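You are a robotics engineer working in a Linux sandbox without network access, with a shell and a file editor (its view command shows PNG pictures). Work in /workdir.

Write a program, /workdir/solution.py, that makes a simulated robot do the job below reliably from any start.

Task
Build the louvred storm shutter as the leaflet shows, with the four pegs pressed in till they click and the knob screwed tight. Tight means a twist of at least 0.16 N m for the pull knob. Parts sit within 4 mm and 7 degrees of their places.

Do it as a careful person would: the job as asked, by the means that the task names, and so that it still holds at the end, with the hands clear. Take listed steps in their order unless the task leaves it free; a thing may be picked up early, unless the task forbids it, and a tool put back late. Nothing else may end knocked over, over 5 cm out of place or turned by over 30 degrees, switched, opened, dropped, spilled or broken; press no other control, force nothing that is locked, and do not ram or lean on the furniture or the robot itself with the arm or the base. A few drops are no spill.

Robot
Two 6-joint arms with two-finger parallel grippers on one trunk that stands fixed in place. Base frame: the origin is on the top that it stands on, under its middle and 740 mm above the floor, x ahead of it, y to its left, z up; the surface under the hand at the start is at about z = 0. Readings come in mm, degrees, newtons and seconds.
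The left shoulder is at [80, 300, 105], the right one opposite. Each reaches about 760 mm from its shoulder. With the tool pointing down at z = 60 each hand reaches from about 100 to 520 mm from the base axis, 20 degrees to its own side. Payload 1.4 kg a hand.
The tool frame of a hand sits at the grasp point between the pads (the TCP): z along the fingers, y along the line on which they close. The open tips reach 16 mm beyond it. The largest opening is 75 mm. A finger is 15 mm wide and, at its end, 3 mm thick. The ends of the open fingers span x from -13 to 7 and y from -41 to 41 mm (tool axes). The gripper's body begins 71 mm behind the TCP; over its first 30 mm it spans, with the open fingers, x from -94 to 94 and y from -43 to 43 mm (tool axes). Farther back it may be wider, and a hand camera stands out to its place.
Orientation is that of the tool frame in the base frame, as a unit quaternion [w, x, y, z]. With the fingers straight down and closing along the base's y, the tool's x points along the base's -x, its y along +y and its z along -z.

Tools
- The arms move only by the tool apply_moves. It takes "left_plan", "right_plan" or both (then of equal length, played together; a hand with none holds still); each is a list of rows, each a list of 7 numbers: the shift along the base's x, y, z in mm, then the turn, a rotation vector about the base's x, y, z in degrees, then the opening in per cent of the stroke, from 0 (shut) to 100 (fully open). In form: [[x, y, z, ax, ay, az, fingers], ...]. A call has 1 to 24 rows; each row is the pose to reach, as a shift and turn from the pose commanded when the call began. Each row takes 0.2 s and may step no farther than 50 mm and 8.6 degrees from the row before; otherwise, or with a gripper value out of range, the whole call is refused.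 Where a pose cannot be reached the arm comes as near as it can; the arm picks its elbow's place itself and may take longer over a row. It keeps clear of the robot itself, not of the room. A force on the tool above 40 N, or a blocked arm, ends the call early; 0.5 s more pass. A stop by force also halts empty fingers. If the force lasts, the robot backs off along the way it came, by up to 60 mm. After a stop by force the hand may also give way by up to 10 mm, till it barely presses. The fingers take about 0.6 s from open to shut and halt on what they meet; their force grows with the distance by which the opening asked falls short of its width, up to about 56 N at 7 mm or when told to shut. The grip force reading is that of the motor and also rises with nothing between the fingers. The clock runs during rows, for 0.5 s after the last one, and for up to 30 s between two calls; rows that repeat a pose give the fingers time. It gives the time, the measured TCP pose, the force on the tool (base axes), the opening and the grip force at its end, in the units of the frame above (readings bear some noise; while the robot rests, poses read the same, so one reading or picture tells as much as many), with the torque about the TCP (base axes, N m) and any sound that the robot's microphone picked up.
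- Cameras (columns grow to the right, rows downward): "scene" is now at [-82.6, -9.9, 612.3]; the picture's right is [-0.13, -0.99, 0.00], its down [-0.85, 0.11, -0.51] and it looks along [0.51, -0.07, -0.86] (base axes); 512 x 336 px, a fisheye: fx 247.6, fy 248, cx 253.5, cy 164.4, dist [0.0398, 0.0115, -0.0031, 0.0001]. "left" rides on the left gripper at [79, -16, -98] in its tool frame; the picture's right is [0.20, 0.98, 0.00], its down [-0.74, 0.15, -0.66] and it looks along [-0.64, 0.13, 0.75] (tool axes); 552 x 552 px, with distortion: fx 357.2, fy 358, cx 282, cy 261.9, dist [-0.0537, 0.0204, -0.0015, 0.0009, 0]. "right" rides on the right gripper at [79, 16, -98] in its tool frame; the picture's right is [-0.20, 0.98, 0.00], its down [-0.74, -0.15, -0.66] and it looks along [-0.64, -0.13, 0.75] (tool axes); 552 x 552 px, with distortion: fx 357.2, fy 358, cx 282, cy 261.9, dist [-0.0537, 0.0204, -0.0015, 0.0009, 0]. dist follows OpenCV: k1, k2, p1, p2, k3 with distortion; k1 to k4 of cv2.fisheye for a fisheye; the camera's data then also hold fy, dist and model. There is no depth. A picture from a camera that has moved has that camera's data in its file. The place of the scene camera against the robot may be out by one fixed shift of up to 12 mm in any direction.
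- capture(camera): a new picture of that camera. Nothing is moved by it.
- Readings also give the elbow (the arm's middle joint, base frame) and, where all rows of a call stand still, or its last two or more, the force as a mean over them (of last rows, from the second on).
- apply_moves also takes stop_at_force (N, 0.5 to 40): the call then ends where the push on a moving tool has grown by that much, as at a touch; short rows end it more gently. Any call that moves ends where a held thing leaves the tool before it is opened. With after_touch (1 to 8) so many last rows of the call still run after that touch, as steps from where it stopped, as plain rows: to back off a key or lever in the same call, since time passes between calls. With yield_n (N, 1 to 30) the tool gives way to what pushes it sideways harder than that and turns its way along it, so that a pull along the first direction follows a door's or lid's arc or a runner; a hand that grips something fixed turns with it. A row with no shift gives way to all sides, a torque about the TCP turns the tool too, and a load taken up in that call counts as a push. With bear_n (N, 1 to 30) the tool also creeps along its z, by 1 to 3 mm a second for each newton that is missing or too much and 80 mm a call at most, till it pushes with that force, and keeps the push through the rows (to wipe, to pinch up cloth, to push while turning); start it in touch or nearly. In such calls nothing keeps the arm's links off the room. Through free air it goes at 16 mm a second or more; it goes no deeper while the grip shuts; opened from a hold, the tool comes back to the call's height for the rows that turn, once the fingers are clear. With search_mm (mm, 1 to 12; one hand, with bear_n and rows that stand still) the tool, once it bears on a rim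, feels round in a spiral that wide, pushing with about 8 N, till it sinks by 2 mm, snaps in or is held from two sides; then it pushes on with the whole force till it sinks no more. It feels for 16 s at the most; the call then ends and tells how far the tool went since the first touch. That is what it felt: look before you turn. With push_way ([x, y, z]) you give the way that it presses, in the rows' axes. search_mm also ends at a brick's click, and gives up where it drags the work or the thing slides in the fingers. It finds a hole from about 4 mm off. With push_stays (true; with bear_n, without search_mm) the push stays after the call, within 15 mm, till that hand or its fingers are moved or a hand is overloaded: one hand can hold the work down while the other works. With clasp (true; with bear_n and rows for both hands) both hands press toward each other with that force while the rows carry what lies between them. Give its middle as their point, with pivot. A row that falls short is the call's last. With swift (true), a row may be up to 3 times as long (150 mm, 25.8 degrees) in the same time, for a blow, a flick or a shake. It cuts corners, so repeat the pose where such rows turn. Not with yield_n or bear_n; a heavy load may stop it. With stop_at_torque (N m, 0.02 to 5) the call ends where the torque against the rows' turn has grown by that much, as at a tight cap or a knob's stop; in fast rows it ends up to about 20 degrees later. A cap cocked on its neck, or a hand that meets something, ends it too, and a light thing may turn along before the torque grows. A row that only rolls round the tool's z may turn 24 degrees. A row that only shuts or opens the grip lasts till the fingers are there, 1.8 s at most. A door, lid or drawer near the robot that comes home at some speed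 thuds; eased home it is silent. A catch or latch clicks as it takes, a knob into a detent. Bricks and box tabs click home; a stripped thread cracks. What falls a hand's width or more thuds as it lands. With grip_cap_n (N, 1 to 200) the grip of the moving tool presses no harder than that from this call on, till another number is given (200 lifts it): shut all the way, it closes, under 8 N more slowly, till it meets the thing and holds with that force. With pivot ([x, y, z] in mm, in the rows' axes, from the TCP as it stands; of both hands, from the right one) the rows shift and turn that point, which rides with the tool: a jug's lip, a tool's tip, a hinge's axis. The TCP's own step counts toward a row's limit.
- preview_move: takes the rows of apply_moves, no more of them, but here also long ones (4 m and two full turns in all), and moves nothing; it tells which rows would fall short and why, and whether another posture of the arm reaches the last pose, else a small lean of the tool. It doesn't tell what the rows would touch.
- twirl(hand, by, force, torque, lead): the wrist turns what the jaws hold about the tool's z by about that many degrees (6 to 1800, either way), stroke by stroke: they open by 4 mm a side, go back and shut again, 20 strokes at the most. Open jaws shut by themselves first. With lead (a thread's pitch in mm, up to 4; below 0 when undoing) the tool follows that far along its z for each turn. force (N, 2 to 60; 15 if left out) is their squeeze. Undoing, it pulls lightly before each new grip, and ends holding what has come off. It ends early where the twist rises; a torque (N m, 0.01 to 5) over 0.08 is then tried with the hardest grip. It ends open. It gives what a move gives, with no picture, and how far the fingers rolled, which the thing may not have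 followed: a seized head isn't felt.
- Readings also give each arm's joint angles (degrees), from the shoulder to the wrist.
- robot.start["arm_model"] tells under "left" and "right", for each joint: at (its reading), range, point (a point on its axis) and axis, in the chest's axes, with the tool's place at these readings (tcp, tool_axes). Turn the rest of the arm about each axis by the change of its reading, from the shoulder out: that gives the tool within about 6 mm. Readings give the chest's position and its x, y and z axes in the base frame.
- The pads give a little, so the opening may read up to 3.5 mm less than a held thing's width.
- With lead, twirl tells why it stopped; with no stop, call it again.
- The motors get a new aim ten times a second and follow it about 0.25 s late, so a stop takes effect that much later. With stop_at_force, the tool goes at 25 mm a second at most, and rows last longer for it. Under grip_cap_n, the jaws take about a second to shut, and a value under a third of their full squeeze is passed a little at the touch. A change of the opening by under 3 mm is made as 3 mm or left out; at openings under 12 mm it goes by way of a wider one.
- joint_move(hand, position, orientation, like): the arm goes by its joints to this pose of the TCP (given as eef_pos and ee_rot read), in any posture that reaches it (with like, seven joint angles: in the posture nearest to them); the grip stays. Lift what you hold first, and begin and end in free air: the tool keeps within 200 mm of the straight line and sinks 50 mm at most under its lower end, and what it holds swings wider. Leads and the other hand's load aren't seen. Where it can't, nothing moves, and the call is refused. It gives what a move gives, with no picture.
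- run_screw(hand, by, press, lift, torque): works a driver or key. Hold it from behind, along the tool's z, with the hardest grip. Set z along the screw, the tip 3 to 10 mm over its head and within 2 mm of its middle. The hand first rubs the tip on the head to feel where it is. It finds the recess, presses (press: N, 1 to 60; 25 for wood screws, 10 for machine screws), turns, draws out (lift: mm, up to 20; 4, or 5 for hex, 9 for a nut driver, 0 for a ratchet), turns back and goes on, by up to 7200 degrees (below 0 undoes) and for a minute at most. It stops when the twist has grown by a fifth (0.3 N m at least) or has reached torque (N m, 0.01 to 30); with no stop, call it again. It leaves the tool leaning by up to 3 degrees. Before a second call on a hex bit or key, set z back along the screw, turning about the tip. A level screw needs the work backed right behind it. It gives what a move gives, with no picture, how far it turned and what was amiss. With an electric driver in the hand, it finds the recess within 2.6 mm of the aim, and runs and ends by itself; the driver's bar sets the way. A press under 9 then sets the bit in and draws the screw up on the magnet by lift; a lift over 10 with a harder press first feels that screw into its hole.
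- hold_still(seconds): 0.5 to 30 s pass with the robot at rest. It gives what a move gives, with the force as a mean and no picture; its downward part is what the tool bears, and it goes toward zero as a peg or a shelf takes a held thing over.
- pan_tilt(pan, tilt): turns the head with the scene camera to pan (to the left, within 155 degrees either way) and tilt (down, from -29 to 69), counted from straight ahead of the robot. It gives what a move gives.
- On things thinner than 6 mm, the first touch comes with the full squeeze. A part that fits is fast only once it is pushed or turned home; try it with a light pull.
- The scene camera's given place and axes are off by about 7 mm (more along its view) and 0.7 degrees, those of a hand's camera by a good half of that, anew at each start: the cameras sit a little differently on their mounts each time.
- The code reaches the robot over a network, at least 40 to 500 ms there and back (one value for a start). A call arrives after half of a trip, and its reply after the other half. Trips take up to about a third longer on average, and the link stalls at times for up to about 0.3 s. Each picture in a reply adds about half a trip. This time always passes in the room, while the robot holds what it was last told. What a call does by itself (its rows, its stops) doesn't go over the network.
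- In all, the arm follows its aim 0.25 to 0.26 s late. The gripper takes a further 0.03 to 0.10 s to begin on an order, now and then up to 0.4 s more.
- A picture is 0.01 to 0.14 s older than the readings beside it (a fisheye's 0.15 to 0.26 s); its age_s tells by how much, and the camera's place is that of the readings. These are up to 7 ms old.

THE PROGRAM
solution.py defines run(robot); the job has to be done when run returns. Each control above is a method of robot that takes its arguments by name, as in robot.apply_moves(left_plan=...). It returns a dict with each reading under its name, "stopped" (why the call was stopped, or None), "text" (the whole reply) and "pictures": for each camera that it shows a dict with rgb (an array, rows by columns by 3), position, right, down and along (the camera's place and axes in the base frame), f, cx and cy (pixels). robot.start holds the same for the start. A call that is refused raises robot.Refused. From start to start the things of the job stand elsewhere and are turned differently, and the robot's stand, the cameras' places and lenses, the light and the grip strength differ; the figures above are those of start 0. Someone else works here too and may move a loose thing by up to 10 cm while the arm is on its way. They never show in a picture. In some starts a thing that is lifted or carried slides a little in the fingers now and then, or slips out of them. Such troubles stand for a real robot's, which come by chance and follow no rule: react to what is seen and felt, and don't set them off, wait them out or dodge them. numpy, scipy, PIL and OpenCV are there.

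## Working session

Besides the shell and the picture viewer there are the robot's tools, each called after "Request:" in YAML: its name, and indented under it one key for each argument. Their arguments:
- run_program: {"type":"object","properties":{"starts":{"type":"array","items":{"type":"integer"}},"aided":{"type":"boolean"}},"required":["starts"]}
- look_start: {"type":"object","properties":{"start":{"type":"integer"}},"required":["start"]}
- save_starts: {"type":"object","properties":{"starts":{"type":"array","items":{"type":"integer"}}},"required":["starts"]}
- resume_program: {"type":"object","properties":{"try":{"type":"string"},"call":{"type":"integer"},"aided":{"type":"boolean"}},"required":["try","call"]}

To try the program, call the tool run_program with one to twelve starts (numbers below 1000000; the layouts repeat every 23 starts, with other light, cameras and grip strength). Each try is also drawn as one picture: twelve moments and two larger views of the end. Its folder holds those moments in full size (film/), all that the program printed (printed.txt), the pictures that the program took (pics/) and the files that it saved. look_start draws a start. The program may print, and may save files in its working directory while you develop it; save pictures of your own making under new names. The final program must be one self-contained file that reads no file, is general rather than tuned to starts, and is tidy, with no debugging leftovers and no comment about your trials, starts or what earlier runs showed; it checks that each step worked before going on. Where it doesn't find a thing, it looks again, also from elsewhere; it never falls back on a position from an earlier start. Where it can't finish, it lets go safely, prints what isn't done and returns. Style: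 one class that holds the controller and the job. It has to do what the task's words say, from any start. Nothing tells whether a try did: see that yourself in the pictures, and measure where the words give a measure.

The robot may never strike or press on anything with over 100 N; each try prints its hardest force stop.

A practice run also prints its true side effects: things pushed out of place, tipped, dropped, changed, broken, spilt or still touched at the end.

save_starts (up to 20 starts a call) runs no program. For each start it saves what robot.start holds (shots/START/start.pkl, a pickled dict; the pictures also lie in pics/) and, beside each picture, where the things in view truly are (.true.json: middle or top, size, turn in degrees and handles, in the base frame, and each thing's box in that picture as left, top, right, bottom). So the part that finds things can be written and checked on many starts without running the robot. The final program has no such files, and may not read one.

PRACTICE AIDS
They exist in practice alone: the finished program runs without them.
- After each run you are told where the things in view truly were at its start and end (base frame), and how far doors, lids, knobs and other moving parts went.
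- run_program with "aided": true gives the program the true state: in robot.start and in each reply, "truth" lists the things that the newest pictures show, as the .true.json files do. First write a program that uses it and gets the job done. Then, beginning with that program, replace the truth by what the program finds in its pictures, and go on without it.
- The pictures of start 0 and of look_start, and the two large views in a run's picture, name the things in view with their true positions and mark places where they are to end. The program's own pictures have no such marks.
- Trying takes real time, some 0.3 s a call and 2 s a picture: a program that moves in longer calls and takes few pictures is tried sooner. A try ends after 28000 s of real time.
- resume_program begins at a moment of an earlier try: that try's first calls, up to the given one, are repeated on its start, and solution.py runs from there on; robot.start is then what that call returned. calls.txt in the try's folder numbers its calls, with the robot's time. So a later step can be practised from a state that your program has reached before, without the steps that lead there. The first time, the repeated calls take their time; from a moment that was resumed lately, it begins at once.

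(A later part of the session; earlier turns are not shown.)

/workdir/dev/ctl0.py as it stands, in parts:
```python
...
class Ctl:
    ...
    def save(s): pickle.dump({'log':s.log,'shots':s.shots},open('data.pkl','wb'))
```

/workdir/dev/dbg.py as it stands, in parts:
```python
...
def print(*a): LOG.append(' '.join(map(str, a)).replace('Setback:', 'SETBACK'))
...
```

Request:
run_program:
  starts: [179,180,181,182,183,184,185,186,188,189,190,191]

```text
start 179: the program ran to its end; ended at 1659 s after 1165 calls; force stops 0; side effects: none; picture: runs/064_start179/film.png
truly, at the start (base frame, mm): louvre slat middle [215.0, 189.0, 29.0], turned -90.0 degrees; louvre slat middle [215.0, 158.0, 29.0], turned -90.0 degrees; louvre slat middle [215.0, 127.0, 29.0], turned -90.0 degrees; louvre slat middle [215.0, 96.0, 29.0], turned -90.0 degrees; louvre slat middle [215.0, 65.0, 29.0], turned -90.0 degrees; louvre slat middle [215.0, 34.0, 29.0], turned -90.0 degrees; louvre slat middle [215.0, 3.0, 29.0], turned -90.0 degrees; cover strip middle [320.0, -477.0, 14.0], turned 179.0 degrees; cover strip middle [590.0, -597.0, 6.0], turned 84.0 degrees; shutter peg middle [184.0, -574.0, 8.0], turned 123.0 degrees; shutter peg middle [331.0, -720.0, 8.0], turned -140.0 degrees; shutter peg middle [227.0, -736.0, 8.0], turned 34.0 degrees; shutter peg middle [484.0, -425.0, 8.0], turned 58.0 degrees; pull knob middle [51.0, -536.0, 14.0], turned 81.0 degrees; shutter frame middle [313.0, -260.0, 30.0], turned -90.0 degrees; bead rest middle [360.0, -536.0, 7.0], turned -85.0 degrees
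truly, at the end (base frame, mm): louvre slat middle [313.0, -361.0, 23.0], turned -90.0 degrees; louvre slat middle [313.0, -327.0, 23.0], turned -90.0 degrees; louvre slat middle [314.0, -293.0, 23.0], turned -90.0 degrees; louvre slat middle [312.0, -259.0, 23.0], turned -90.0 degrees; louvre slat middle [312.0, -225.0, 23.0], turned -90.0 degrees; louvre slat middle [314.0, -191.0, 23.0], turned -90.0 degrees; louvre slat middle [314.0, -157.0, 23.0], turned -90.0 degrees; cover strip middle [402.0, -260.0, 48.0], turned -90.0 degrees; cover strip middle [224.0, -260.0, 48.0], turned -90.0 degrees; shutter peg middle [224.0, -395.0, 48.0], turned 100.0 degrees; shutter peg middle [224.0, -124.0, 49.0], turned -45.0 degrees; pull knob middle [314.0, -101.0, 64.0], turned 106.0 degrees
The shutter is built.

start 180: the program ran to its end; ended at 2171 s after 1598 calls; force stops 0; side effects: none; picture: runs/064_start180/film.png
truly, at the start (base frame, mm): louvre slat middle [159.0, 156.0, 29.0], turned -78.0 degrees; louvre slat middle [166.0, 125.0, 29.0], turned -78.0 degrees; louvre slat middle [172.0, 95.0, 29.0], turned -78.0 degrees; louvre slat middle [178.0, 65.0, 29.0], turned -78.0 degrees; louvre slat middle [185.0, 34.0, 29.0], turned -78.0 degrees; louvre slat middle [191.0, 4.0, 29.0], turned -78.0 degrees; louvre slat middle [198.0, -26.0, 29.0], turned -78.0 degrees; cover strip middle [297.0, -502.0, 20.0], turned 173.0 degrees; cover strip middle [338.0, -562.0, 20.0], turned 0.0 degrees; shutter peg middle [81.0, -633.0, 8.0], turned -47.0 degrees; shutter peg middle [150.0, -575.0, 8.0], turned -136.0 degrees; shutter peg middle [484.0, -629.0, 8.0], turned -73.0 degrees; pull knob middle [538.0, -596.0, 14.0], turned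 -79.0 degrees; peg block middle [293.0, -645.0, 11.0], turned -90.0 degrees; bead rest middle [338.0, -535.0, 7.0], turned -90.0 degrees; slat holder middle [178.0, 65.0, 11.0], turned -78.0 degrees
truly, at the end (base frame, mm): louvre slat middle [314.0, -361.0, 23.0], turned 90.0 degrees; louvre slat middle [315.0, -327.0, 23.0], turned 90.0 degrees; louvre slat middle [314.0, -293.0, 23.0], turned -90.0 degrees; louvre slat middle [313.0, -259.0, 23.0], turned 90.0 degrees; louvre slat middle [315.0, -225.0, 23.0], turned -90.0 degrees; louvre slat middle [314.0, -191.0, 23.0], turned -90.0 degrees; louvre slat middle [315.0, -157.0, 23.0], turned -90.0 degrees; cover strip middle [225.0, -259.0, 48.0], turned -90.0 degrees; cover strip middle [403.0, -260.0, 48.0], turned -90.0 degrees; shutter peg middle [225.0, -123.0, 48.0], turned 88.0 degrees; shutter peg middle [225.0, -395.0, 48.0], turned 131.0 degrees; pull knob middle [314.0, -100.0, 64.0], turned -66.0 degrees
Setback: the right arm was stopped: stopped in row 7 (right hand): the held thing left the tool; the commanded pose is now the measured one.
Setback: the right hand missed the peg.
The shutter is built.

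start 181: the program ran to its end; ended at 2088 s after 1652 calls; force stops 0; side effects: none; picture: runs/064_start181/film.png
truly, at the start (base frame, mm): louvre slat middle [209.0, 464.0, 29.0], turned -67.0 degrees; louvre slat middle [221.0, 435.0, 29.0], turned -67.0 degrees; louvre slat middle [233.0, 407.0, 29.0], turned -67.0 degrees; louvre slat middle [245.0, 378.0, 29.0], turned -67.0 degrees; louvre slat middle [257.0, 349.0, 29.0], turned -67.0 degrees; louvre slat middle [269.0, 321.0, 29.0], turned -67.0 degrees; louvre slat middle [281.0, 292.0, 29.0], turned -67.0 degrees; cover strip middle [271.0, -211.0, 20.0], turned -3.0 degrees; cover strip middle [269.0, -265.0, 20.0], turned -3.0 degrees; shutter peg middle [274.0, -417.0, 8.0], turned -62.0 degrees; shutter peg middle [145.0, -93.0, 8.0], turned -105.0 degrees; shutter peg middle [103.0, -433.0, 8.0], turned -162.0 degrees; peg block middle [293.0, -345.0, 11.0], turned -90.0 degrees; bead rest middle [270.0, -238.0, 7.0], turned -93.0 degrees; slat holder middle [245.0, 378.0, 11.0], turned -67.0 degrees; shutter frame middle [313.0, 40.0, 30.0], turned -90.0 degrees
truly, at the end (base frame, mm): louvre slat middle [314.0, -63.0, 23.0], turned -90.0 degrees; louvre slat middle [314.0, -29.0, 23.0], turned -90.0 degrees; louvre slat middle [315.0, 5.0, 23.0], turned -90.0 degrees; louvre slat middle [314.0, 39.0, 23.0], turned -90.0 degrees; louvre slat middle [315.0, 73.0, 23.0], turned -90.0 degrees; louvre slat middle [315.0, 107.0, 23.0], turned -90.0 degrees; louvre slat middle [313.0, 141.0, 23.0], turned -90.0 degrees; cover strip middle [403.0, 39.0, 48.0], turned 90.0 degrees; cover strip middle [225.0, 39.0, 48.0], turned 90.0 degrees; shutter peg middle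 [402.0, 175.0, 49.0], turned -135.0 degrees; shutter peg middle [225.0, 175.0, 48.0], turned 148.0 degrees; pull knob middle [314.0, 198.0, 64.0], turned -43.0 degrees
Setback: the peg is not where it was.
Setback: the peg is not where it was.
The shutter is built.

start 182: the program ran to its end; ended at 2013 s after 1598 calls; force stops 0; side effects: none; picture: runs/064_start182/film.png
truly, at the start (base frame, mm): louvre slat middle [256.0, 147.0, 29.0], turned -129.0 degrees; louvre slat middle [237.0, 123.0, 29.0], turned -129.0 degrees; louvre slat middle [217.0, 99.0, 29.0], turned -129.0 degrees; louvre slat middle [198.0, 75.0, 29.0], turned -129.0 degrees; louvre slat middle [178.0, 51.0, 29.0], turned -129.0 degrees; louvre slat middle [159.0, 27.0, 29.0], turned -129.0 degrees; louvre slat middle [139.0, 3.0, 29.0], turned -129.0 degrees; cover strip middle [433.0, -571.0, 20.0], turned -179.0 degrees; cover strip middle [236.0, -772.0, 6.0], turned -151.0 degrees; shutter peg middle [119.0, -571.0, 8.0], turned -125.0 degrees; shutter peg middle [446.0, -665.0, 8.0], turned -137.0 degrees; pull knob middle [538.0, -427.0, 14.0], turned -160.0 degrees; peg block middle [293.0, -645.0, 11.0], turned -90.0 degrees; bead rest middle [338.0, -535.0, 7.0], turned -89.0 degrees; slat holder middle [198.0, 75.0, 11.0], turned -129.0 degrees; paint tin middle [738.0, 290.0, 53.0], turned -80.0 degrees
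truly, at the end (base frame, mm): louvre slat middle [314.0, -363.0, 23.0], turned -90.0 degrees; louvre slat middle [313.0, -329.0, 23.0], turned -90.0 degrees; louvre slat middle [314.0, -295.0, 23.0], turned 90.0 degrees; louvre slat middle [313.0, -261.0, 23.0], turned 90.0 degrees; louvre slat middle [313.0, -227.0, 23.0], turned 90.0 degrees; louvre slat middle [313.0, -193.0, 23.0], turned 90.0 degrees; louvre slat middle [315.0, -159.0, 23.0], turned 90.0 degrees; cover strip middle [403.0, -261.0, 48.0], turned -90.0 degrees; cover strip middle [225.0, -260.0, 48.0], turned -90.0 degrees; shutter peg middle [403.0, -397.0, 49.0], turned 131.0 degrees; shutter peg middle [225.0, -397.0, 48.0], turned 40.0 degrees; shutter peg middle [403.0, -125.0, 48.0], turned 125.0 degrees; shutter peg middle [225.0, -125.0, 48.0], turned 125.0 degrees; pull knob middle [314.0, -102.0, 64.0], turned -179.0 degrees
Setback: the cover strip does not line up.
The shutter is built.

start 183: the program ran to its end; ended at 3162 s after 2069 calls; force stops 1, the hardest at 40 N; side effects: none; picture: runs/064_start183/film.png
truly, at the start (base frame, mm): louvre slat middle [347.0, 382.0, 29.0], turned -65.0 degrees; louvre slat middle [360.0, 354.0, 29.0], turned -65.0 degrees; louvre slat middle [373.0, 325.0, 29.0], turned -65.0 degrees; louvre slat middle [386.0, 297.0, 29.0], turned -65.0 degrees; louvre slat middle [399.0, 269.0, 29.0], turned -65.0 degrees; louvre slat middle [412.0, 241.0, 29.0], turned -65.0 degrees; louvre slat middle [425.0, 213.0, 29.0], turned -65.0 degrees; cover strip middle [298.0, -281.0, 18.0], turned 173.0 degrees; cover strip middle [338.0, -362.0, 20.0], turned 0.0 degrees; shutter peg middle [424.0, -569.0, 8.0],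 turned -175.0 degrees; shutter peg middle [555.0, -390.0, 8.0], turned -141.0 degrees; pull knob middle [614.0, -411.0, 14.0], turned -43.0 degrees; slat holder middle [386.0, 297.0, 11.0], turned -65.0 degrees; peg block middle [293.0, -445.0, 11.0], turned -90.0 degrees; bead rest middle [338.0, -335.0, 7.0], turned -90.0 degrees; shutter frame middle [313.0, -60.0, 30.0], turned -90.0 degrees
truly, at the end (base frame, mm): louvre slat middle [314.0, -128.0, 23.0], turned -90.0 degrees; louvre slat middle [314.0, -94.0, 23.0], turned -90.0 degrees; louvre slat middle [315.0, -162.0, 23.0], turned -90.0 degrees; louvre slat middle [314.0, -60.0, 23.0], turned 90.0 degrees; louvre slat middle [315.0, -26.0, 23.0], turned -90.0 degrees; louvre slat middle [315.0, 8.0, 23.0], turned -90.0 degrees; louvre slat middle [315.0, 42.0, 23.0], turned -90.0 degrees; cover strip middle [224.0, -60.0, 48.0], turned -90.0 degrees; cover strip middle [402.0, -60.0, 48.0], turned 90.0 degrees; shutter peg middle [403.0, 76.0, 48.0], turned -116.0 degrees; shutter peg middle [225.0, 76.0, 48.0], turned -58.0 degrees; pull knob middle [314.0, 99.0, 64.0], turned 21.0 degrees
Setback: the left arm was stopped: stopped in row 13 (left hand): the held thing left the tool; the commanded pose is now the measured one.
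Setback: something is in the way of the left hand.
Setback: the right arm was stopped: stopped in row 6 (right hand): the force on the tool passed its limit at 40 N (the readings are from after the stop); the commanded pose is now the measured one.
Setback: something is in the way of the right hand.
The shutter is built.

start 184: the program ran to its end; ended at 2262 s after 2297 calls; force stops 0; side effects: none; picture: runs/064_start184/film.png
truly, at the start (base frame, mm): louvre slat middle [305.0, 366.0, 29.0], turned -96.0 degrees; louvre slat middle [302.0, 335.0, 29.0], turned -96.0 degrees; louvre slat middle [299.0, 304.0, 29.0], turned -96.0 degrees; louvre slat middle [295.0, 273.0, 29.0], turned -96.0 degrees; louvre slat middle [292.0, 242.0, 29.0], turned -96.0 degrees; louvre slat middle [289.0, 211.0, 29.0], turned -96.0 degrees; louvre slat middle [286.0, 181.0, 29.0], turned -96.0 degrees; cover strip middle [295.0, -289.0, 20.0], turned 1.0 degrees; cover strip middle [296.0, -343.0, 20.0], turned 1.0 degrees; shutter peg middle [480.0, -382.0, 8.0], turned 97.0 degrees; shutter peg middle [29.0, -166.0, 8.0], turned -167.0 degrees; shutter peg middle [143.0, -530.0, 8.0], turned 126.0 degrees; shutter peg middle [502.0, -162.0, 8.0], turned 72.0 degrees; pull knob middle [543.0, -330.0, 14.0], turned -124.0 degrees; slat holder middle [295.0, 273.0, 11.0], turned -96.0 degrees; bead rest middle [295.0, -316.0, 7.0], turned -89.0 degrees
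truly, at the end (base frame, mm): louvre slat middle [315.0, -162.0, 23.0], turned -90.0 degrees; louvre slat middle [315.0, -128.0, 23.0], turned -90.0 degrees; louvre slat middle [313.0, -94.0, 23.0], turned -90.0 degrees; louvre slat middle [313.0, -60.0, 23.0], turned -90.0 degrees; louvre slat middle [314.0, -26.0, 23.0], turned -90.0 degrees; louvre slat middle [314.0, 8.0, 23.0], turned -90.0 degrees; louvre slat middle [314.0, 42.0, 23.0], turned -90.0 degrees; cover strip middle [224.0, -61.0, 48.0], turned 90.0 degrees; cover strip middle [403.0, -59.0, 48.0], turned 90.0 degrees; shutter peg middle [224.0, 76.0, 48.0], turned -126.0 degrees; shutter peg middle [402.0, 76.0, 49.0], turned 161.0 degrees; pull knob middle [313.0, 99.0, 64.0], turned 129.0 degrees
Setback: the right arm was stopped: out of reach.
Setback: the right hand missed the cover strip.
Setback: the cover strip is not in its seat.
Setback: the peg has not clicked.
The shutter is built.

start 185: the program ran to its end; ended at 2156 s after 1875 calls; force stops 0; side effects: none; picture: runs/064_start185/film.png
truly, at the start (base frame, mm): louvre slat middle [252.0, 67.0, 29.0], turned -124.0 degrees; louvre slat middle [235.0, 41.0, 29.0], turned -124.0 degrees; louvre slat middle [218.0, 15.0, 29.0], turned -124.0 degrees; louvre slat middle [200.0, -10.0, 29.0], turned -124.0 degrees; louvre slat middle [183.0, -36.0, 29.0], turned -124.0 degrees; louvre slat middle [166.0, -62.0, 29.0], turned -124.0 degrees; louvre slat middle [148.0, -87.0, 29.0], turned -124.0 degrees; cover strip middle [320.0, -596.0, 20.0], turned -1.0 degrees; cover strip middle [320.0, -650.0, 20.0], turned -1.0 degrees; shutter peg middle [126.0, -512.0, 8.0], turned 44.0 degrees; shutter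 peg middle [673.0, -615.0, 8.0], turned -38.0 degrees; shutter frame middle [313.0, -360.0, 30.0], turned -90.0 degrees; leaflet middle [631.0, -238.0, 133.0], turned -85.0 degrees; paint tin middle [738.0, 190.0, 53.0], turned -80.0 degrees; bead rest middle [320.0, -623.0, 7.0], turned -91.0 degrees; slat holder middle [200.0, -10.0, 11.0], turned -124.0 degrees
truly, at the end (base frame, mm): louvre slat middle [313.0, -461.0, 23.0], turned -90.0 degrees; louvre slat middle [313.0, -427.0, 23.0], turned 90.0 degrees; louvre slat middle [312.0, -393.0, 23.0], turned 90.0 degrees; louvre slat middle [313.0, -359.0, 23.0], turned 90.0 degrees; louvre slat middle [313.0, -325.0, 23.0], turned 90.0 degrees; louvre slat middle [314.0, -291.0, 23.0], turned 90.0 degrees; louvre slat middle [313.0, -257.0, 23.0], turned 90.0 degrees; cover strip middle [402.0, -359.0, 48.0], turned -90.0 degrees; cover strip middle [224.0, -359.0, 48.0], turned -90.0 degrees; pull knob middle [314.0, -200.0, 64.0], turned 2.0 degrees
Setback: the right arm was stopped: stopped in row 8 (right hand): the held thing left the tool; the commanded pose is now the measured one.
Setback: the peg is not where it was.
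The shutter is built.

start 186: the program ran to its end; ended at 1860 s after 1408 calls; force stops 0; side effects: none; picture: runs/064_start186/film.png
truly, at the start (base frame, mm): louvre slat middle [342.0, 171.0, 29.0], turned -89.0 degrees; louvre slat middle [343.0, 140.0, 29.0], turned -89.0 degrees; louvre slat middle [344.0, 109.0, 29.0], turned -89.0 degrees; louvre slat middle [344.0, 78.0, 29.0], turned -89.0 degrees; louvre slat middle [345.0, 47.0, 29.0], turned -89.0 degrees; louvre slat middle [346.0, 16.0, 29.0], turned -89.0 degrees; louvre slat middle [347.0, -15.0, 29.0], turned -89.0 degrees; cover strip middle [225.0, -487.0, 19.0], turned 4.0 degrees; cover strip middle [372.0, -541.0, 20.0], turned 3.0 degrees; shutter peg middle [494.0, -449.0, 8.0], turned 87.0 degrees; shutter peg middle [75.0, -593.0, 8.0], turned -169.0 degrees; pull knob middle [494.0, -327.0, 14.0], turned 3.0 degrees; shutter frame middle [313.0, -260.0, 30.0], turned -90.0 degrees; slat holder middle [344.0, 78.0, 11.0], turned -89.0 degrees; bead rest middle [338.0, -535.0, 7.0], turned -90.0 degrees; leaflet middle [705.0, -276.0, 133.0], turned -101.0 degrees
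truly, at the end (base frame, mm): louvre slat middle [315.0, -361.0, 23.0], turned -90.0 degrees; louvre slat middle [314.0, -327.0, 23.0], turned -90.0 degrees; louvre slat middle [314.0, -293.0, 23.0], turned -90.0 degrees; louvre slat middle [313.0, -259.0, 23.0], turned -90.0 degrees; louvre slat middle [314.0, -225.0, 23.0], turned -90.0 degrees; louvre slat middle [313.0, -191.0, 23.0], turned -90.0 degrees; louvre slat middle [312.0, -157.0, 23.0], turned -90.0 degrees; cover strip middle [224.0, -260.0, 48.0], turned -90.0 degrees; cover strip middle [402.0, -259.0, 48.0], turned 90.0 degrees; shutter peg middle [224.0, -124.0, 48.0], turned 33.0 degrees; pull knob middle [312.0, -101.0, 64.0], turned -168.0 degrees
Setback: the cover strip is not where it was.
Setback: the peg is not where it was.
Setback: something is in the way of the right hand.
The shutter is built.

start 188: the program ran to its end; ended at 2012 s after 1280 calls; force stops 0; side effects: none; picture: runs/064_start188/film.png
truly, at the start (base frame, mm): louvre slat middle [269.0, 191.0, 29.0], turned -74.0 degrees; louvre slat middle [278.0, 161.0, 29.0], turned -74.0 degrees; louvre slat middle [287.0, 132.0, 29.0], turned -74.0 degrees; louvre slat middle [296.0, 102.0, 29.0], turned -74.0 degrees; louvre slat middle [304.0, 72.0, 29.0], turned -74.0 degrees; louvre slat middle [313.0, 43.0, 29.0], turned -74.0 degrees; louvre slat middle [322.0, 13.0, 29.0], turned -74.0 degrees; cover strip middle [188.0, -491.0, 16.0], turned -5.0 degrees; cover strip middle [338.0, -562.0, 20.0], turned 0.0 degrees; shutter peg middle [412.0, -743.0, 8.0], turned -43.0 degrees; shutter peg middle [558.0, -669.0, 8.0], turned 18.0 degrees; shutter peg middle [470.0, -500.0, 8.0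], turned -168.0 degrees; shutter peg middle [154.0, -558.0, 8.0], turned 150.0 degrees; pull knob middle [555.0, -426.0, 14.0], turned -77.0 degrees; peg block middle [293.0, -645.0, 11.0], turned -90.0 degrees; bead rest middle [338.0, -535.0, 7.0], turned -90.0 degrees
truly, at the end (base frame, mm): louvre slat middle [313.0, -362.0, 23.0], turned -90.0 degrees; louvre slat middle [313.0, -328.0, 23.0], turned -90.0 degrees; louvre slat middle [314.0, -294.0, 23.0], turned -90.0 degrees; louvre slat middle [314.0, -260.0, 23.0], turned -90.0 degrees; louvre slat middle [314.0, -226.0, 23.0], turned -90.0 degrees; louvre slat middle [314.0, -192.0, 23.0], turned -90.0 degrees; louvre slat middle [315.0, -158.0, 23.0], turned -90.0 degrees; cover strip middle [404.0, -259.0, 48.0], turned 90.0 degrees; cover strip middle [225.0, -259.0, 48.0], turned 90.0 degrees; shutter peg middle [225.0, -396.0, 48.0], turned 133.0 degrees; pull knob middle [314.0, -101.0, 64.0], turned -145.0 degrees
Setback: no hand can bring a peg to its seat.
The shutter is built.

start 189: the program ran to its end; ended at 1894 s after 1790 calls; force stops 0; side effects: none; picture: runs/064_start189/film.png
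truly, at the start (base frame, mm): louvre slat middle [273.0, 200.0, 29.0], turned -113.0 degrees; louvre slat middle [261.0, 171.0, 29.0], turned -113.0 degrees; louvre slat middle [249.0, 143.0, 29.0], turned -113.0 degrees; louvre slat middle [237.0, 114.0, 29.0], turned -113.0 degrees; louvre slat middle [225.0, 86.0, 29.0], turned -113.0 degrees; louvre slat middle [212.0, 57.0, 29.0], turned -113.0 degrees; louvre slat middle [200.0, 29.0, 29.0], turned -113.0 degrees; cover strip middle [339.0, -494.0, 20.0], turned -173.0 degrees; cover strip middle [376.0, -564.0, 20.0], turned 11.0 degrees; shutter peg middle [42.0, -477.0, 8.0], turned -128.0 degrees; shutter peg middle [54.0, -586.0, 8.0], turned -74.0 degrees; shutter frame middle [313.0, -260.0, 30.0], turned -90.0 degrees; leaflet middle [654.0, -377.0, 133.0], turned -84.0 degrees; slat holder middle [237.0, 114.0, 11.0], turned -113.0 degrees; bead rest middle [371.0, -537.0, 7.0], turned -79.0 degrees; paint tin middle [738.0, 290.0, 53.0], turned -80.0 degrees
truly, at the end (base frame, mm): louvre slat middle [315.0, -361.0, 23.0], turned -90.0 degrees; louvre slat middle [314.0, -327.0, 23.0], turned -90.0 degrees; louvre slat middle [313.0, -293.0, 23.0], turned -90.0 degrees; louvre slat middle [314.0, -259.0, 23.0], turned -90.0 degrees; louvre slat middle [314.0, -225.0, 23.0], turned -90.0 degrees; louvre slat middle [314.0, -191.0, 23.0], turned -90.0 degrees; louvre slat middle [313.0, -157.0, 23.0], turned 90.0 degrees; cover strip middle [403.0, -259.0, 48.0], turned -90.0 degrees; cover strip middle [225.0, -259.0, 48.0], turned 90.0 degrees; pull knob middle [313.0, -100.0, 64.0], turned 41.0 degrees
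Setback: the cover strip does not go down between the rails.
The shutter is built.

start 190: the program ran to its end; ended at 2105 s after 2890 calls; force stops 0; side effects: none; picture: runs/064_start190/film.png
truly, at the start (base frame, mm): louvre slat middle [442.0, 194.0, 29.0], turned -90.0 degrees; louvre slat middle [442.0, 163.0, 29.0], turned -90.0 degrees; louvre slat middle [442.0, 132.0, 29.0], turned -90.0 degrees; louvre slat middle [442.0, 101.0, 29.0], turned -90.0 degrees; louvre slat middle [442.0, 70.0, 29.0], turned -90.0 degrees; louvre slat middle [441.0, 39.0, 29.0], turned -90.0 degrees; louvre slat middle [441.0, 8.0, 29.0], turned -90.0 degrees; cover strip middle [224.0, -760.0, 6.0], turned -22.0 degrees; cover strip middle [134.0, -517.0, 14.0], turned -171.0 degrees; shutter peg middle [143.0, -607.0, 8.0], turned 151.0 degrees; shutter peg middle [91.0, -436.0, 8.0], turned -93.0 degrees; shutter peg middle [500.0, -369.0, 8.0], turned -94.0 degrees; pull knob middle [642.0, -637.0, 14.0], turned 15.0 degrees; shutter frame middle [313.0, -260.0, 30.0], turned -90.0 degrees; slat holder middle [442.0, 101.0, 11.0], turned -90.0 degrees; bead rest middle [338.0, -535.0, 7.0], turned -90.0 degrees
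truly, at the end (base frame, mm): louvre slat middle [313.0, -362.0, 23.0], turned -90.0 degrees; louvre slat middle [312.0, -328.0, 23.0], turned -90.0 degrees; louvre slat middle [312.0, -294.0, 23.0], turned -90.0 degrees; louvre slat middle [312.0, -260.0, 23.0], turned -90.0 degrees; louvre slat middle [312.0, -226.0, 23.0], turned -90.0 degrees; louvre slat middle [312.0, -192.0, 23.0], turned -90.0 degrees; louvre slat middle [313.0, -158.0, 23.0], turned -90.0 degrees; cover strip middle [224.0, -260.0, 48.0], turned 90.0 degrees; cover strip middle [402.0, -260.0, 48.0], turned 90.0 degrees; shutter peg middle [224.0, -124.0, 48.0], turned 32.0 degrees; shutter peg middle [402.0, -124.0, 49.0], turned 145.0 degrees; shutter peg middle [224.0, -396.0, 48.0], turned -72.0 degrees; pull knob middle [313.0, -101.0, 64.0], turned 33.0 degrees
Setback: the cover strip is not where it was.
The shutter is built.

start 191: the program ran to its end; ended at 1859 s after 1324 calls; force stops 0; side effects: none; picture: runs/064_start191/film.png
truly, at the start (base frame, mm): louvre slat middle [340.0, 280.0, 29.0], turned -90.0 degrees; louvre slat middle [340.0, 249.0, 29.0], turned -90.0 degrees; louvre slat middle [340.0, 218.0, 29.0], turned -90.0 degrees; louvre slat middle [340.0, 187.0, 29.0], turned -90.0 degrees; louvre slat middle [340.0, 156.0, 29.0], turned -90.0 degrees; louvre slat middle [341.0, 125.0, 29.0], turned -90.0 degrees; louvre slat middle [341.0, 94.0, 29.0], turned -90.0 degrees; cover strip middle [310.0, -417.0, 20.0], turned -2.0 degrees; cover strip middle [308.0, -471.0, 20.0], turned -2.0 degrees; shutter peg middle [136.0, -584.0, 8.0], turned -94.0 degrees; shutter peg middle [509.0, -240.0, 8.0], turned -63.0 degrees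; shutter peg middle [549.0, -534.0, 8.0], turned 166.0 degrees; pull knob middle [431.0, -534.0, 14.0], turned -7.0 degrees; slat holder middle [340.0, 187.0, 11.0], turned -90.0 degrees; shutter frame middle [313.0, -160.0, 30.0], turned -90.0 degrees; bead rest middle [309.0, -444.0, 7.0], turned -92.0 degrees
truly, at the end (base frame, mm): louvre slat middle [313.0, -262.0, 23.0], turned -90.0 degrees; louvre slat middle [314.0, -228.0, 23.0], turned -90.0 degrees; louvre slat middle [315.0, -194.0, 23.0], turned -90.0 degrees; louvre slat middle [315.0, -160.0, 23.0], turned -90.0 degrees; louvre slat middle [313.0, -126.0, 23.0], turned -90.0 degrees; louvre slat middle [313.0, -92.0, 23.0], turned -90.0 degrees; louvre slat middle [313.0, -58.0, 23.0], turned -90.0 degrees; cover strip middle [402.0, -161.0, 48.0], turned 90.0 degrees; cover strip middle [224.0, -160.0, 48.0], turned 90.0 degrees; shutter peg middle [225.0, -296.0, 48.0], turned -130.0 degrees; shutter peg middle [225.0, -24.0, 48.0], turned 64.0 degrees; shutter peg middle [403.0, -24.0, 48.0], turned 73.0 degrees; pull knob middle [314.0, -1.0, 64.0], turned 73.0 degrees
Setback: the peg is not where it was.
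Setback: something is in the way of the right hand.
The shutter is built.
```

```bash
cd /workdir; ls runs/064_start179 runs/064_start179/film; python - <<'E'
from PIL import Image, ImageDraw
import glob
S=[179,180,181,182,183,184,185,186,188,189,190,191]
for s in S[:1]:
    for f in sorted(glob.glob(f'runs/064_start{s}/film/*')): print(f, Image.open(f).size)
E
```

```text
runs/064_start179:
calls.txt
film
film.png
pics
printed.txt
solution.py

runs/064_start179/film:
00_0s.png
01_51s.png
02_102s.png
03_170s.png
04_266s.png
05_408s.png
06_631s.png
07_758s.png
08_936s.png
09_1153s.png
10_1403s.png
11_1659s.png
runs/064_start179/film/00_0s.png (640, 400)
runs/064_start179/film/01_51s.png (640, 400)
runs/064_start179/film/02_102s.png (640, 400)
runs/064_start179/film/03_170s.png (640, 400)
runs/064_start179/film/04_266s.png (640, 400)
runs/064_start179/film/05_408s.png (640, 400)
runs/064_start179/film/06_631s.png (640, 400)
runs/064_start179/film/07_758s.png (640, 400)
runs/064_start179/film/08_936s.png (640, 400)
runs/064_start179/film/09_1153s.png (640, 400)
runs/064_start179/film/10_1403s.png (640, 400)
runs/064_start179/film/11_1659s.png (640, 400)
```

```bash
cd /workdir; python - <<'E'
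from PIL import Image, ImageDraw
import glob, numpy as np
S=[179,180,181,182,183,184,185,186,188,189,190,191]
sheet=Image.new('RGB',(3*520,4*380))
for i,s in enumerate(S):
    f=sorted(glob.glob(f'runs/064_start{s}/film/*'))[-1]
    im=Image.open(f).convert('RGB'); a=np.array(im).astype(int)
    y=(a[...,0]>120)&(a[...,1]>0.68*a[...,0])&(a[...,2]<0.33*a[...,0])
    import cv2
    n,l,st,c=cv2.connectedComponentsWithStats(y.astype(np.uint8))
    k=np.argsort(-st[1:,4])[:2]+1
    cx,cy=c[k].mean(0)
    cr=im.crop((int(cx-104),int(cy-76),int(cx+104),int(cy+76))).resize((520,380),Image.LANCZOS)
    ImageDraw.Draw(cr).text((5,5),str(s),fill='white')
    sheet.paste(cr,(i%3*520,i//3*380))
sheet.save('v/a.png')
E
```

```text
(no output)
```

View /workdir/v/a.png

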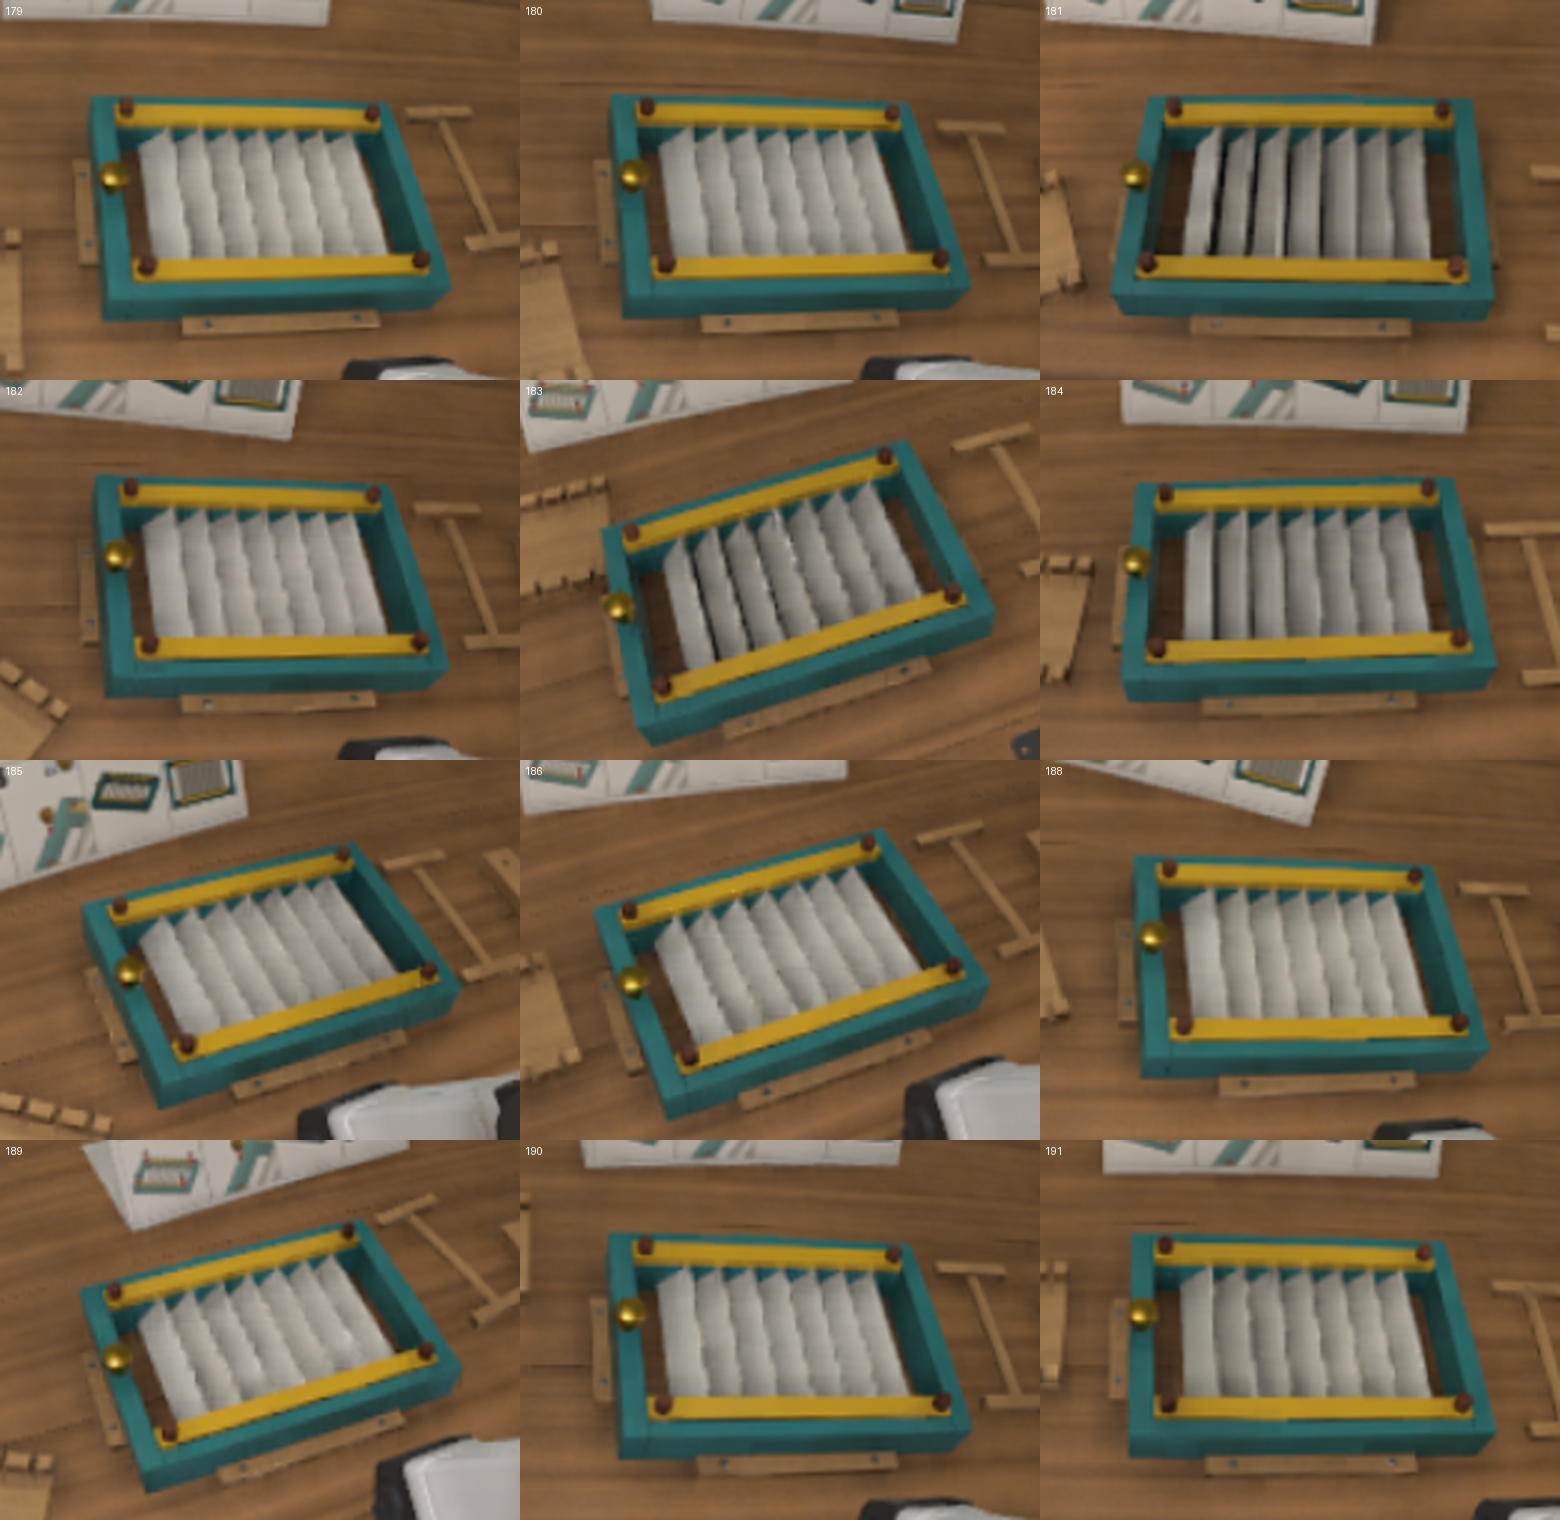

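```bash
cd /workdir/runs; head -5 064_start179/calls.txt | cut -c1-300; tail -30 064_start179/calls.txt | cut -c1-260; for s in 179 180 181 182 183 184 185 186 188 189 190 191; do echo $s $(grep -c -i snap 064_start$s/calls.txt) $(grep -c -i thud 064_start$s/calls.txt) $(grep -c -i "stopped" 064_start$s/calls.txt); done; grep -n "clicked\|TIGHT" ../solution.py
```

```text
1 0.8 s joint_move
2 1.7 s joint_move
3 6.6 s apply_moves
4 8.4 s apply_moves
5 13.4 s apply_moves
1136 1579.7 s apply_moves
1137 1585.2 s apply_moves
1138 1589.4 s apply_moves
1139 1592.1 s apply_moves
1140 1593.5 s apply_moves
1141 1599.0 s apply_moves
1142 1603.3 s apply_moves
1143 1606.1 s apply_moves
1144 1606.2 s capture
1145 1607.5 s apply_moves
1146 1609.3 s apply_moves
1147 1614.9 s apply_moves
1148 1619.1 s apply_moves
1149 1621.7 s apply_moves
1150 1623.2 s apply_moves
1151 1628.7 s apply_moves
1152 1632.9 s apply_moves
1153 1635.7 s apply_moves
1154 1635.9 s capture
1155 1637.2 s apply_moves
1156 1638.6 s apply_moves
1157 1640.3 s apply_moves
1158 1641.7 s apply_moves
1159 1643.5 s apply_moves
1160 1645.2 s apply_moves
1161 1645.4 s preview_move
1162 1648.6 s apply_moves
1163 1648.9 s preview_move
1164 1653.9 s apply_moves
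1165 1658.5 s apply_moves
179 0 0 0
180 0 0 0
181 0 0 0
182 0 0 0
183 0 0 0
184 0 0 0
185 0 0 0
186 0 0 0
188 0 0 0
189 0 0 0
190 0 0 0
191 0 0 0
493:PEG_STARTED, KNOB_GRIP, TIGHT = 11.8, 12.0, 0.28
904:        self.scene_error, self.clicked, self.attempt, self.fussy = 0.0, False, 1, True
912:        self.clicked |= "snap" in reply["text"] or "click" in reply["text"]
2038:        self.clicked = False
2097:            height, clicked = gap(T, arm.pose())[2], self.clicked
2100:            if clicked or gap(T, arm.pose())[2] < -7:
2105:        if not self.clicked and (self.fussy or proud > 1):
2107:            raise Setback("the peg has not clicked")
2172:                if firm and twist > TIGHT:
2177:            if firm and twist > TIGHT:
```

```bash
cd /workdir/runs; ls 064_start183/pics | grep png | wc -l; cat 064_start183/printed.txt; grep -n -v "apply_moves\|capture\|preview" 064_start183/calls.txt | head -60; cat ../dev/ps.py ../dev/p2c.py
```

```text
287
Setback: the left arm was stopped: stopped in row 13 (left hand): the held thing left the tool; the commanded pose is now the measured one.
Setback: something is in the way of the left hand.
Setback: the right arm was stopped: stopped in row 6 (right hand): the force on the tool passed its limit at 40 N (the readings are from after the stop); the commanded pose is now the measured one.
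Setback: something is in the way of the right hand.
The shutter is built.
1:1 0.8 s joint_move
2:2 1.6 s joint_move
7:7 16.5 s pan_tilt
8:8 17.6 s hold_still
221:221 369.9 s joint_move
229:229 415.2 s joint_move
231:231 417.7 s pan_tilt
232:232 418.8 s hold_still
339:339 741.5 s pan_tilt
340:340 742.6 s hold_still
372:372 953.5 s pan_tilt
373:373 954.5 s hold_still
457:457 1177.2 s pan_tilt
458:458 1178.2 s hold_still
549:549 1491.9 s pan_tilt
550:550 1493.0 s hold_still
581:581 1680.7 s pan_tilt
582:582 1681.8 s hold_still
652:652 1844.4 s pan_tilt
653:653 1845.5 s hold_still
803:803 2055.2 s pan_tilt
804:804 2056.3 s hold_still
870:870 2129.8 s joint_move
931:931 2146.3 s joint_move
1754:1754 2660.9 s joint_move
1860:1860 2744.0 s pan_tilt
1861:1861 2745.0 s hold_still
import sys,glob,os,cv2,numpy as np
run,lo,hi=sys.argv[1],int(sys.argv[2]),int(sys.argv[3]); cols=int(sys.argv[4]); sc=float(sys.argv[5]); step=int(sys.argv[6]) if len(sys.argv)>6 else 1
fs=sorted(glob.glob(f'/workdir/runs/{run}/pics/*.png'),key=lambda f:int(os.path.basename(f).split('_')[0]))
fs=[f for f in fs if lo<=int(os.path.basename(f).split('_')[0])<=hi][::step]
ims=[]
for f in fs:
    im=cv2.imread(f)
    if 'scene' in f: im=cv2.copyMakeBorder(im,108,108,20,20,0)
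    else: im=im[::-1,::-1].copy()
    im=cv2.resize(im,None,fx=sc,fy=sc,interpolation=cv2.INTER_AREA); cv2.putText(im,os.path.basename(f)[:-4],(4,18),0,.6,(0,255,255),2); ims.append(im)
while len(ims)%cols: ims.append(0*ims[0])
cv2.imwrite('/workdir/v/a.png',np.vstack([np.hstack(ims[i:i+cols]) for i in range(0,len(ims),cols)])); print(len(fs))
import sys,glob,os
run=sys.argv[1]; calls=[l.split() for l in open(f'/workdir/runs/{run}/calls.txt') if 'capture' in l]
fs=sorted(glob.glob(f'/workdir/runs/{run}/pics/*.png'),key=lambda f:int(os.path.basename(f).split('_')[0])); fs=[f for f in fs if not os.path.basename(f).startswith('000')]
print(len(calls),len(fs))
for c,f in zip(calls,fs):
    if os.path.basename(f).split('_')[0] in sys.argv[2:]: print(os.path.basename(f),c[:2])
```

View /workdir/runs/064_start183/film.png

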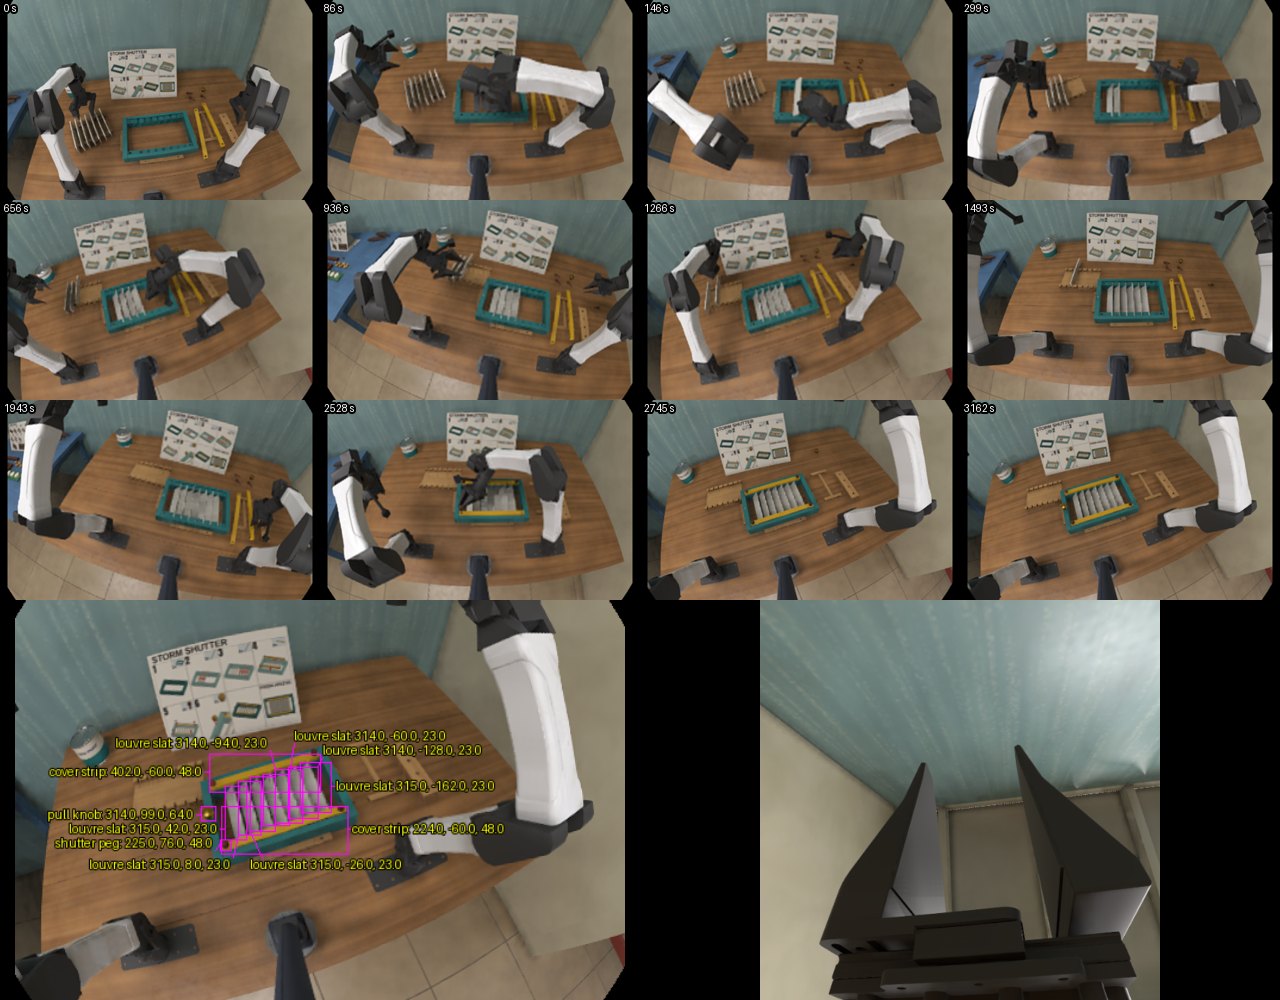

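```bash
cd /workdir/runs; ls 064_start183/pics | grep scene.png | sort -n; python - <<'E'
import glob,os,cv2,numpy as np
fs=sorted(glob.glob('064_start183/pics/*scene.png'),key=lambda f:int(os.path.basename(f).split('_')[0]))[2:8]
ims=[]
for f in fs:
    im=cv2.imread(f)[20:260,40:470]; im=cv2.resize(im,None,fx=1.8,fy=1.8,interpolation=cv2.INTER_CUBIC); cv2.putText(im,os.path.basename(f)[:-4],(4,18),0,.6,(0,255,255),2); ims.append(im)
cv2.imwrite('/workdir/v/a.png',np.vstack([np.hstack(ims[i:i+2]) for i in range(0,6,2)]))
E
```

```text
000_scene.png
011_scene.png
268_scene.png
385_scene.png
421_scene.png
509_scene.png
605_scene.png
639_scene.png
711_scene.png
864_scene.png
1926_scene.png
```

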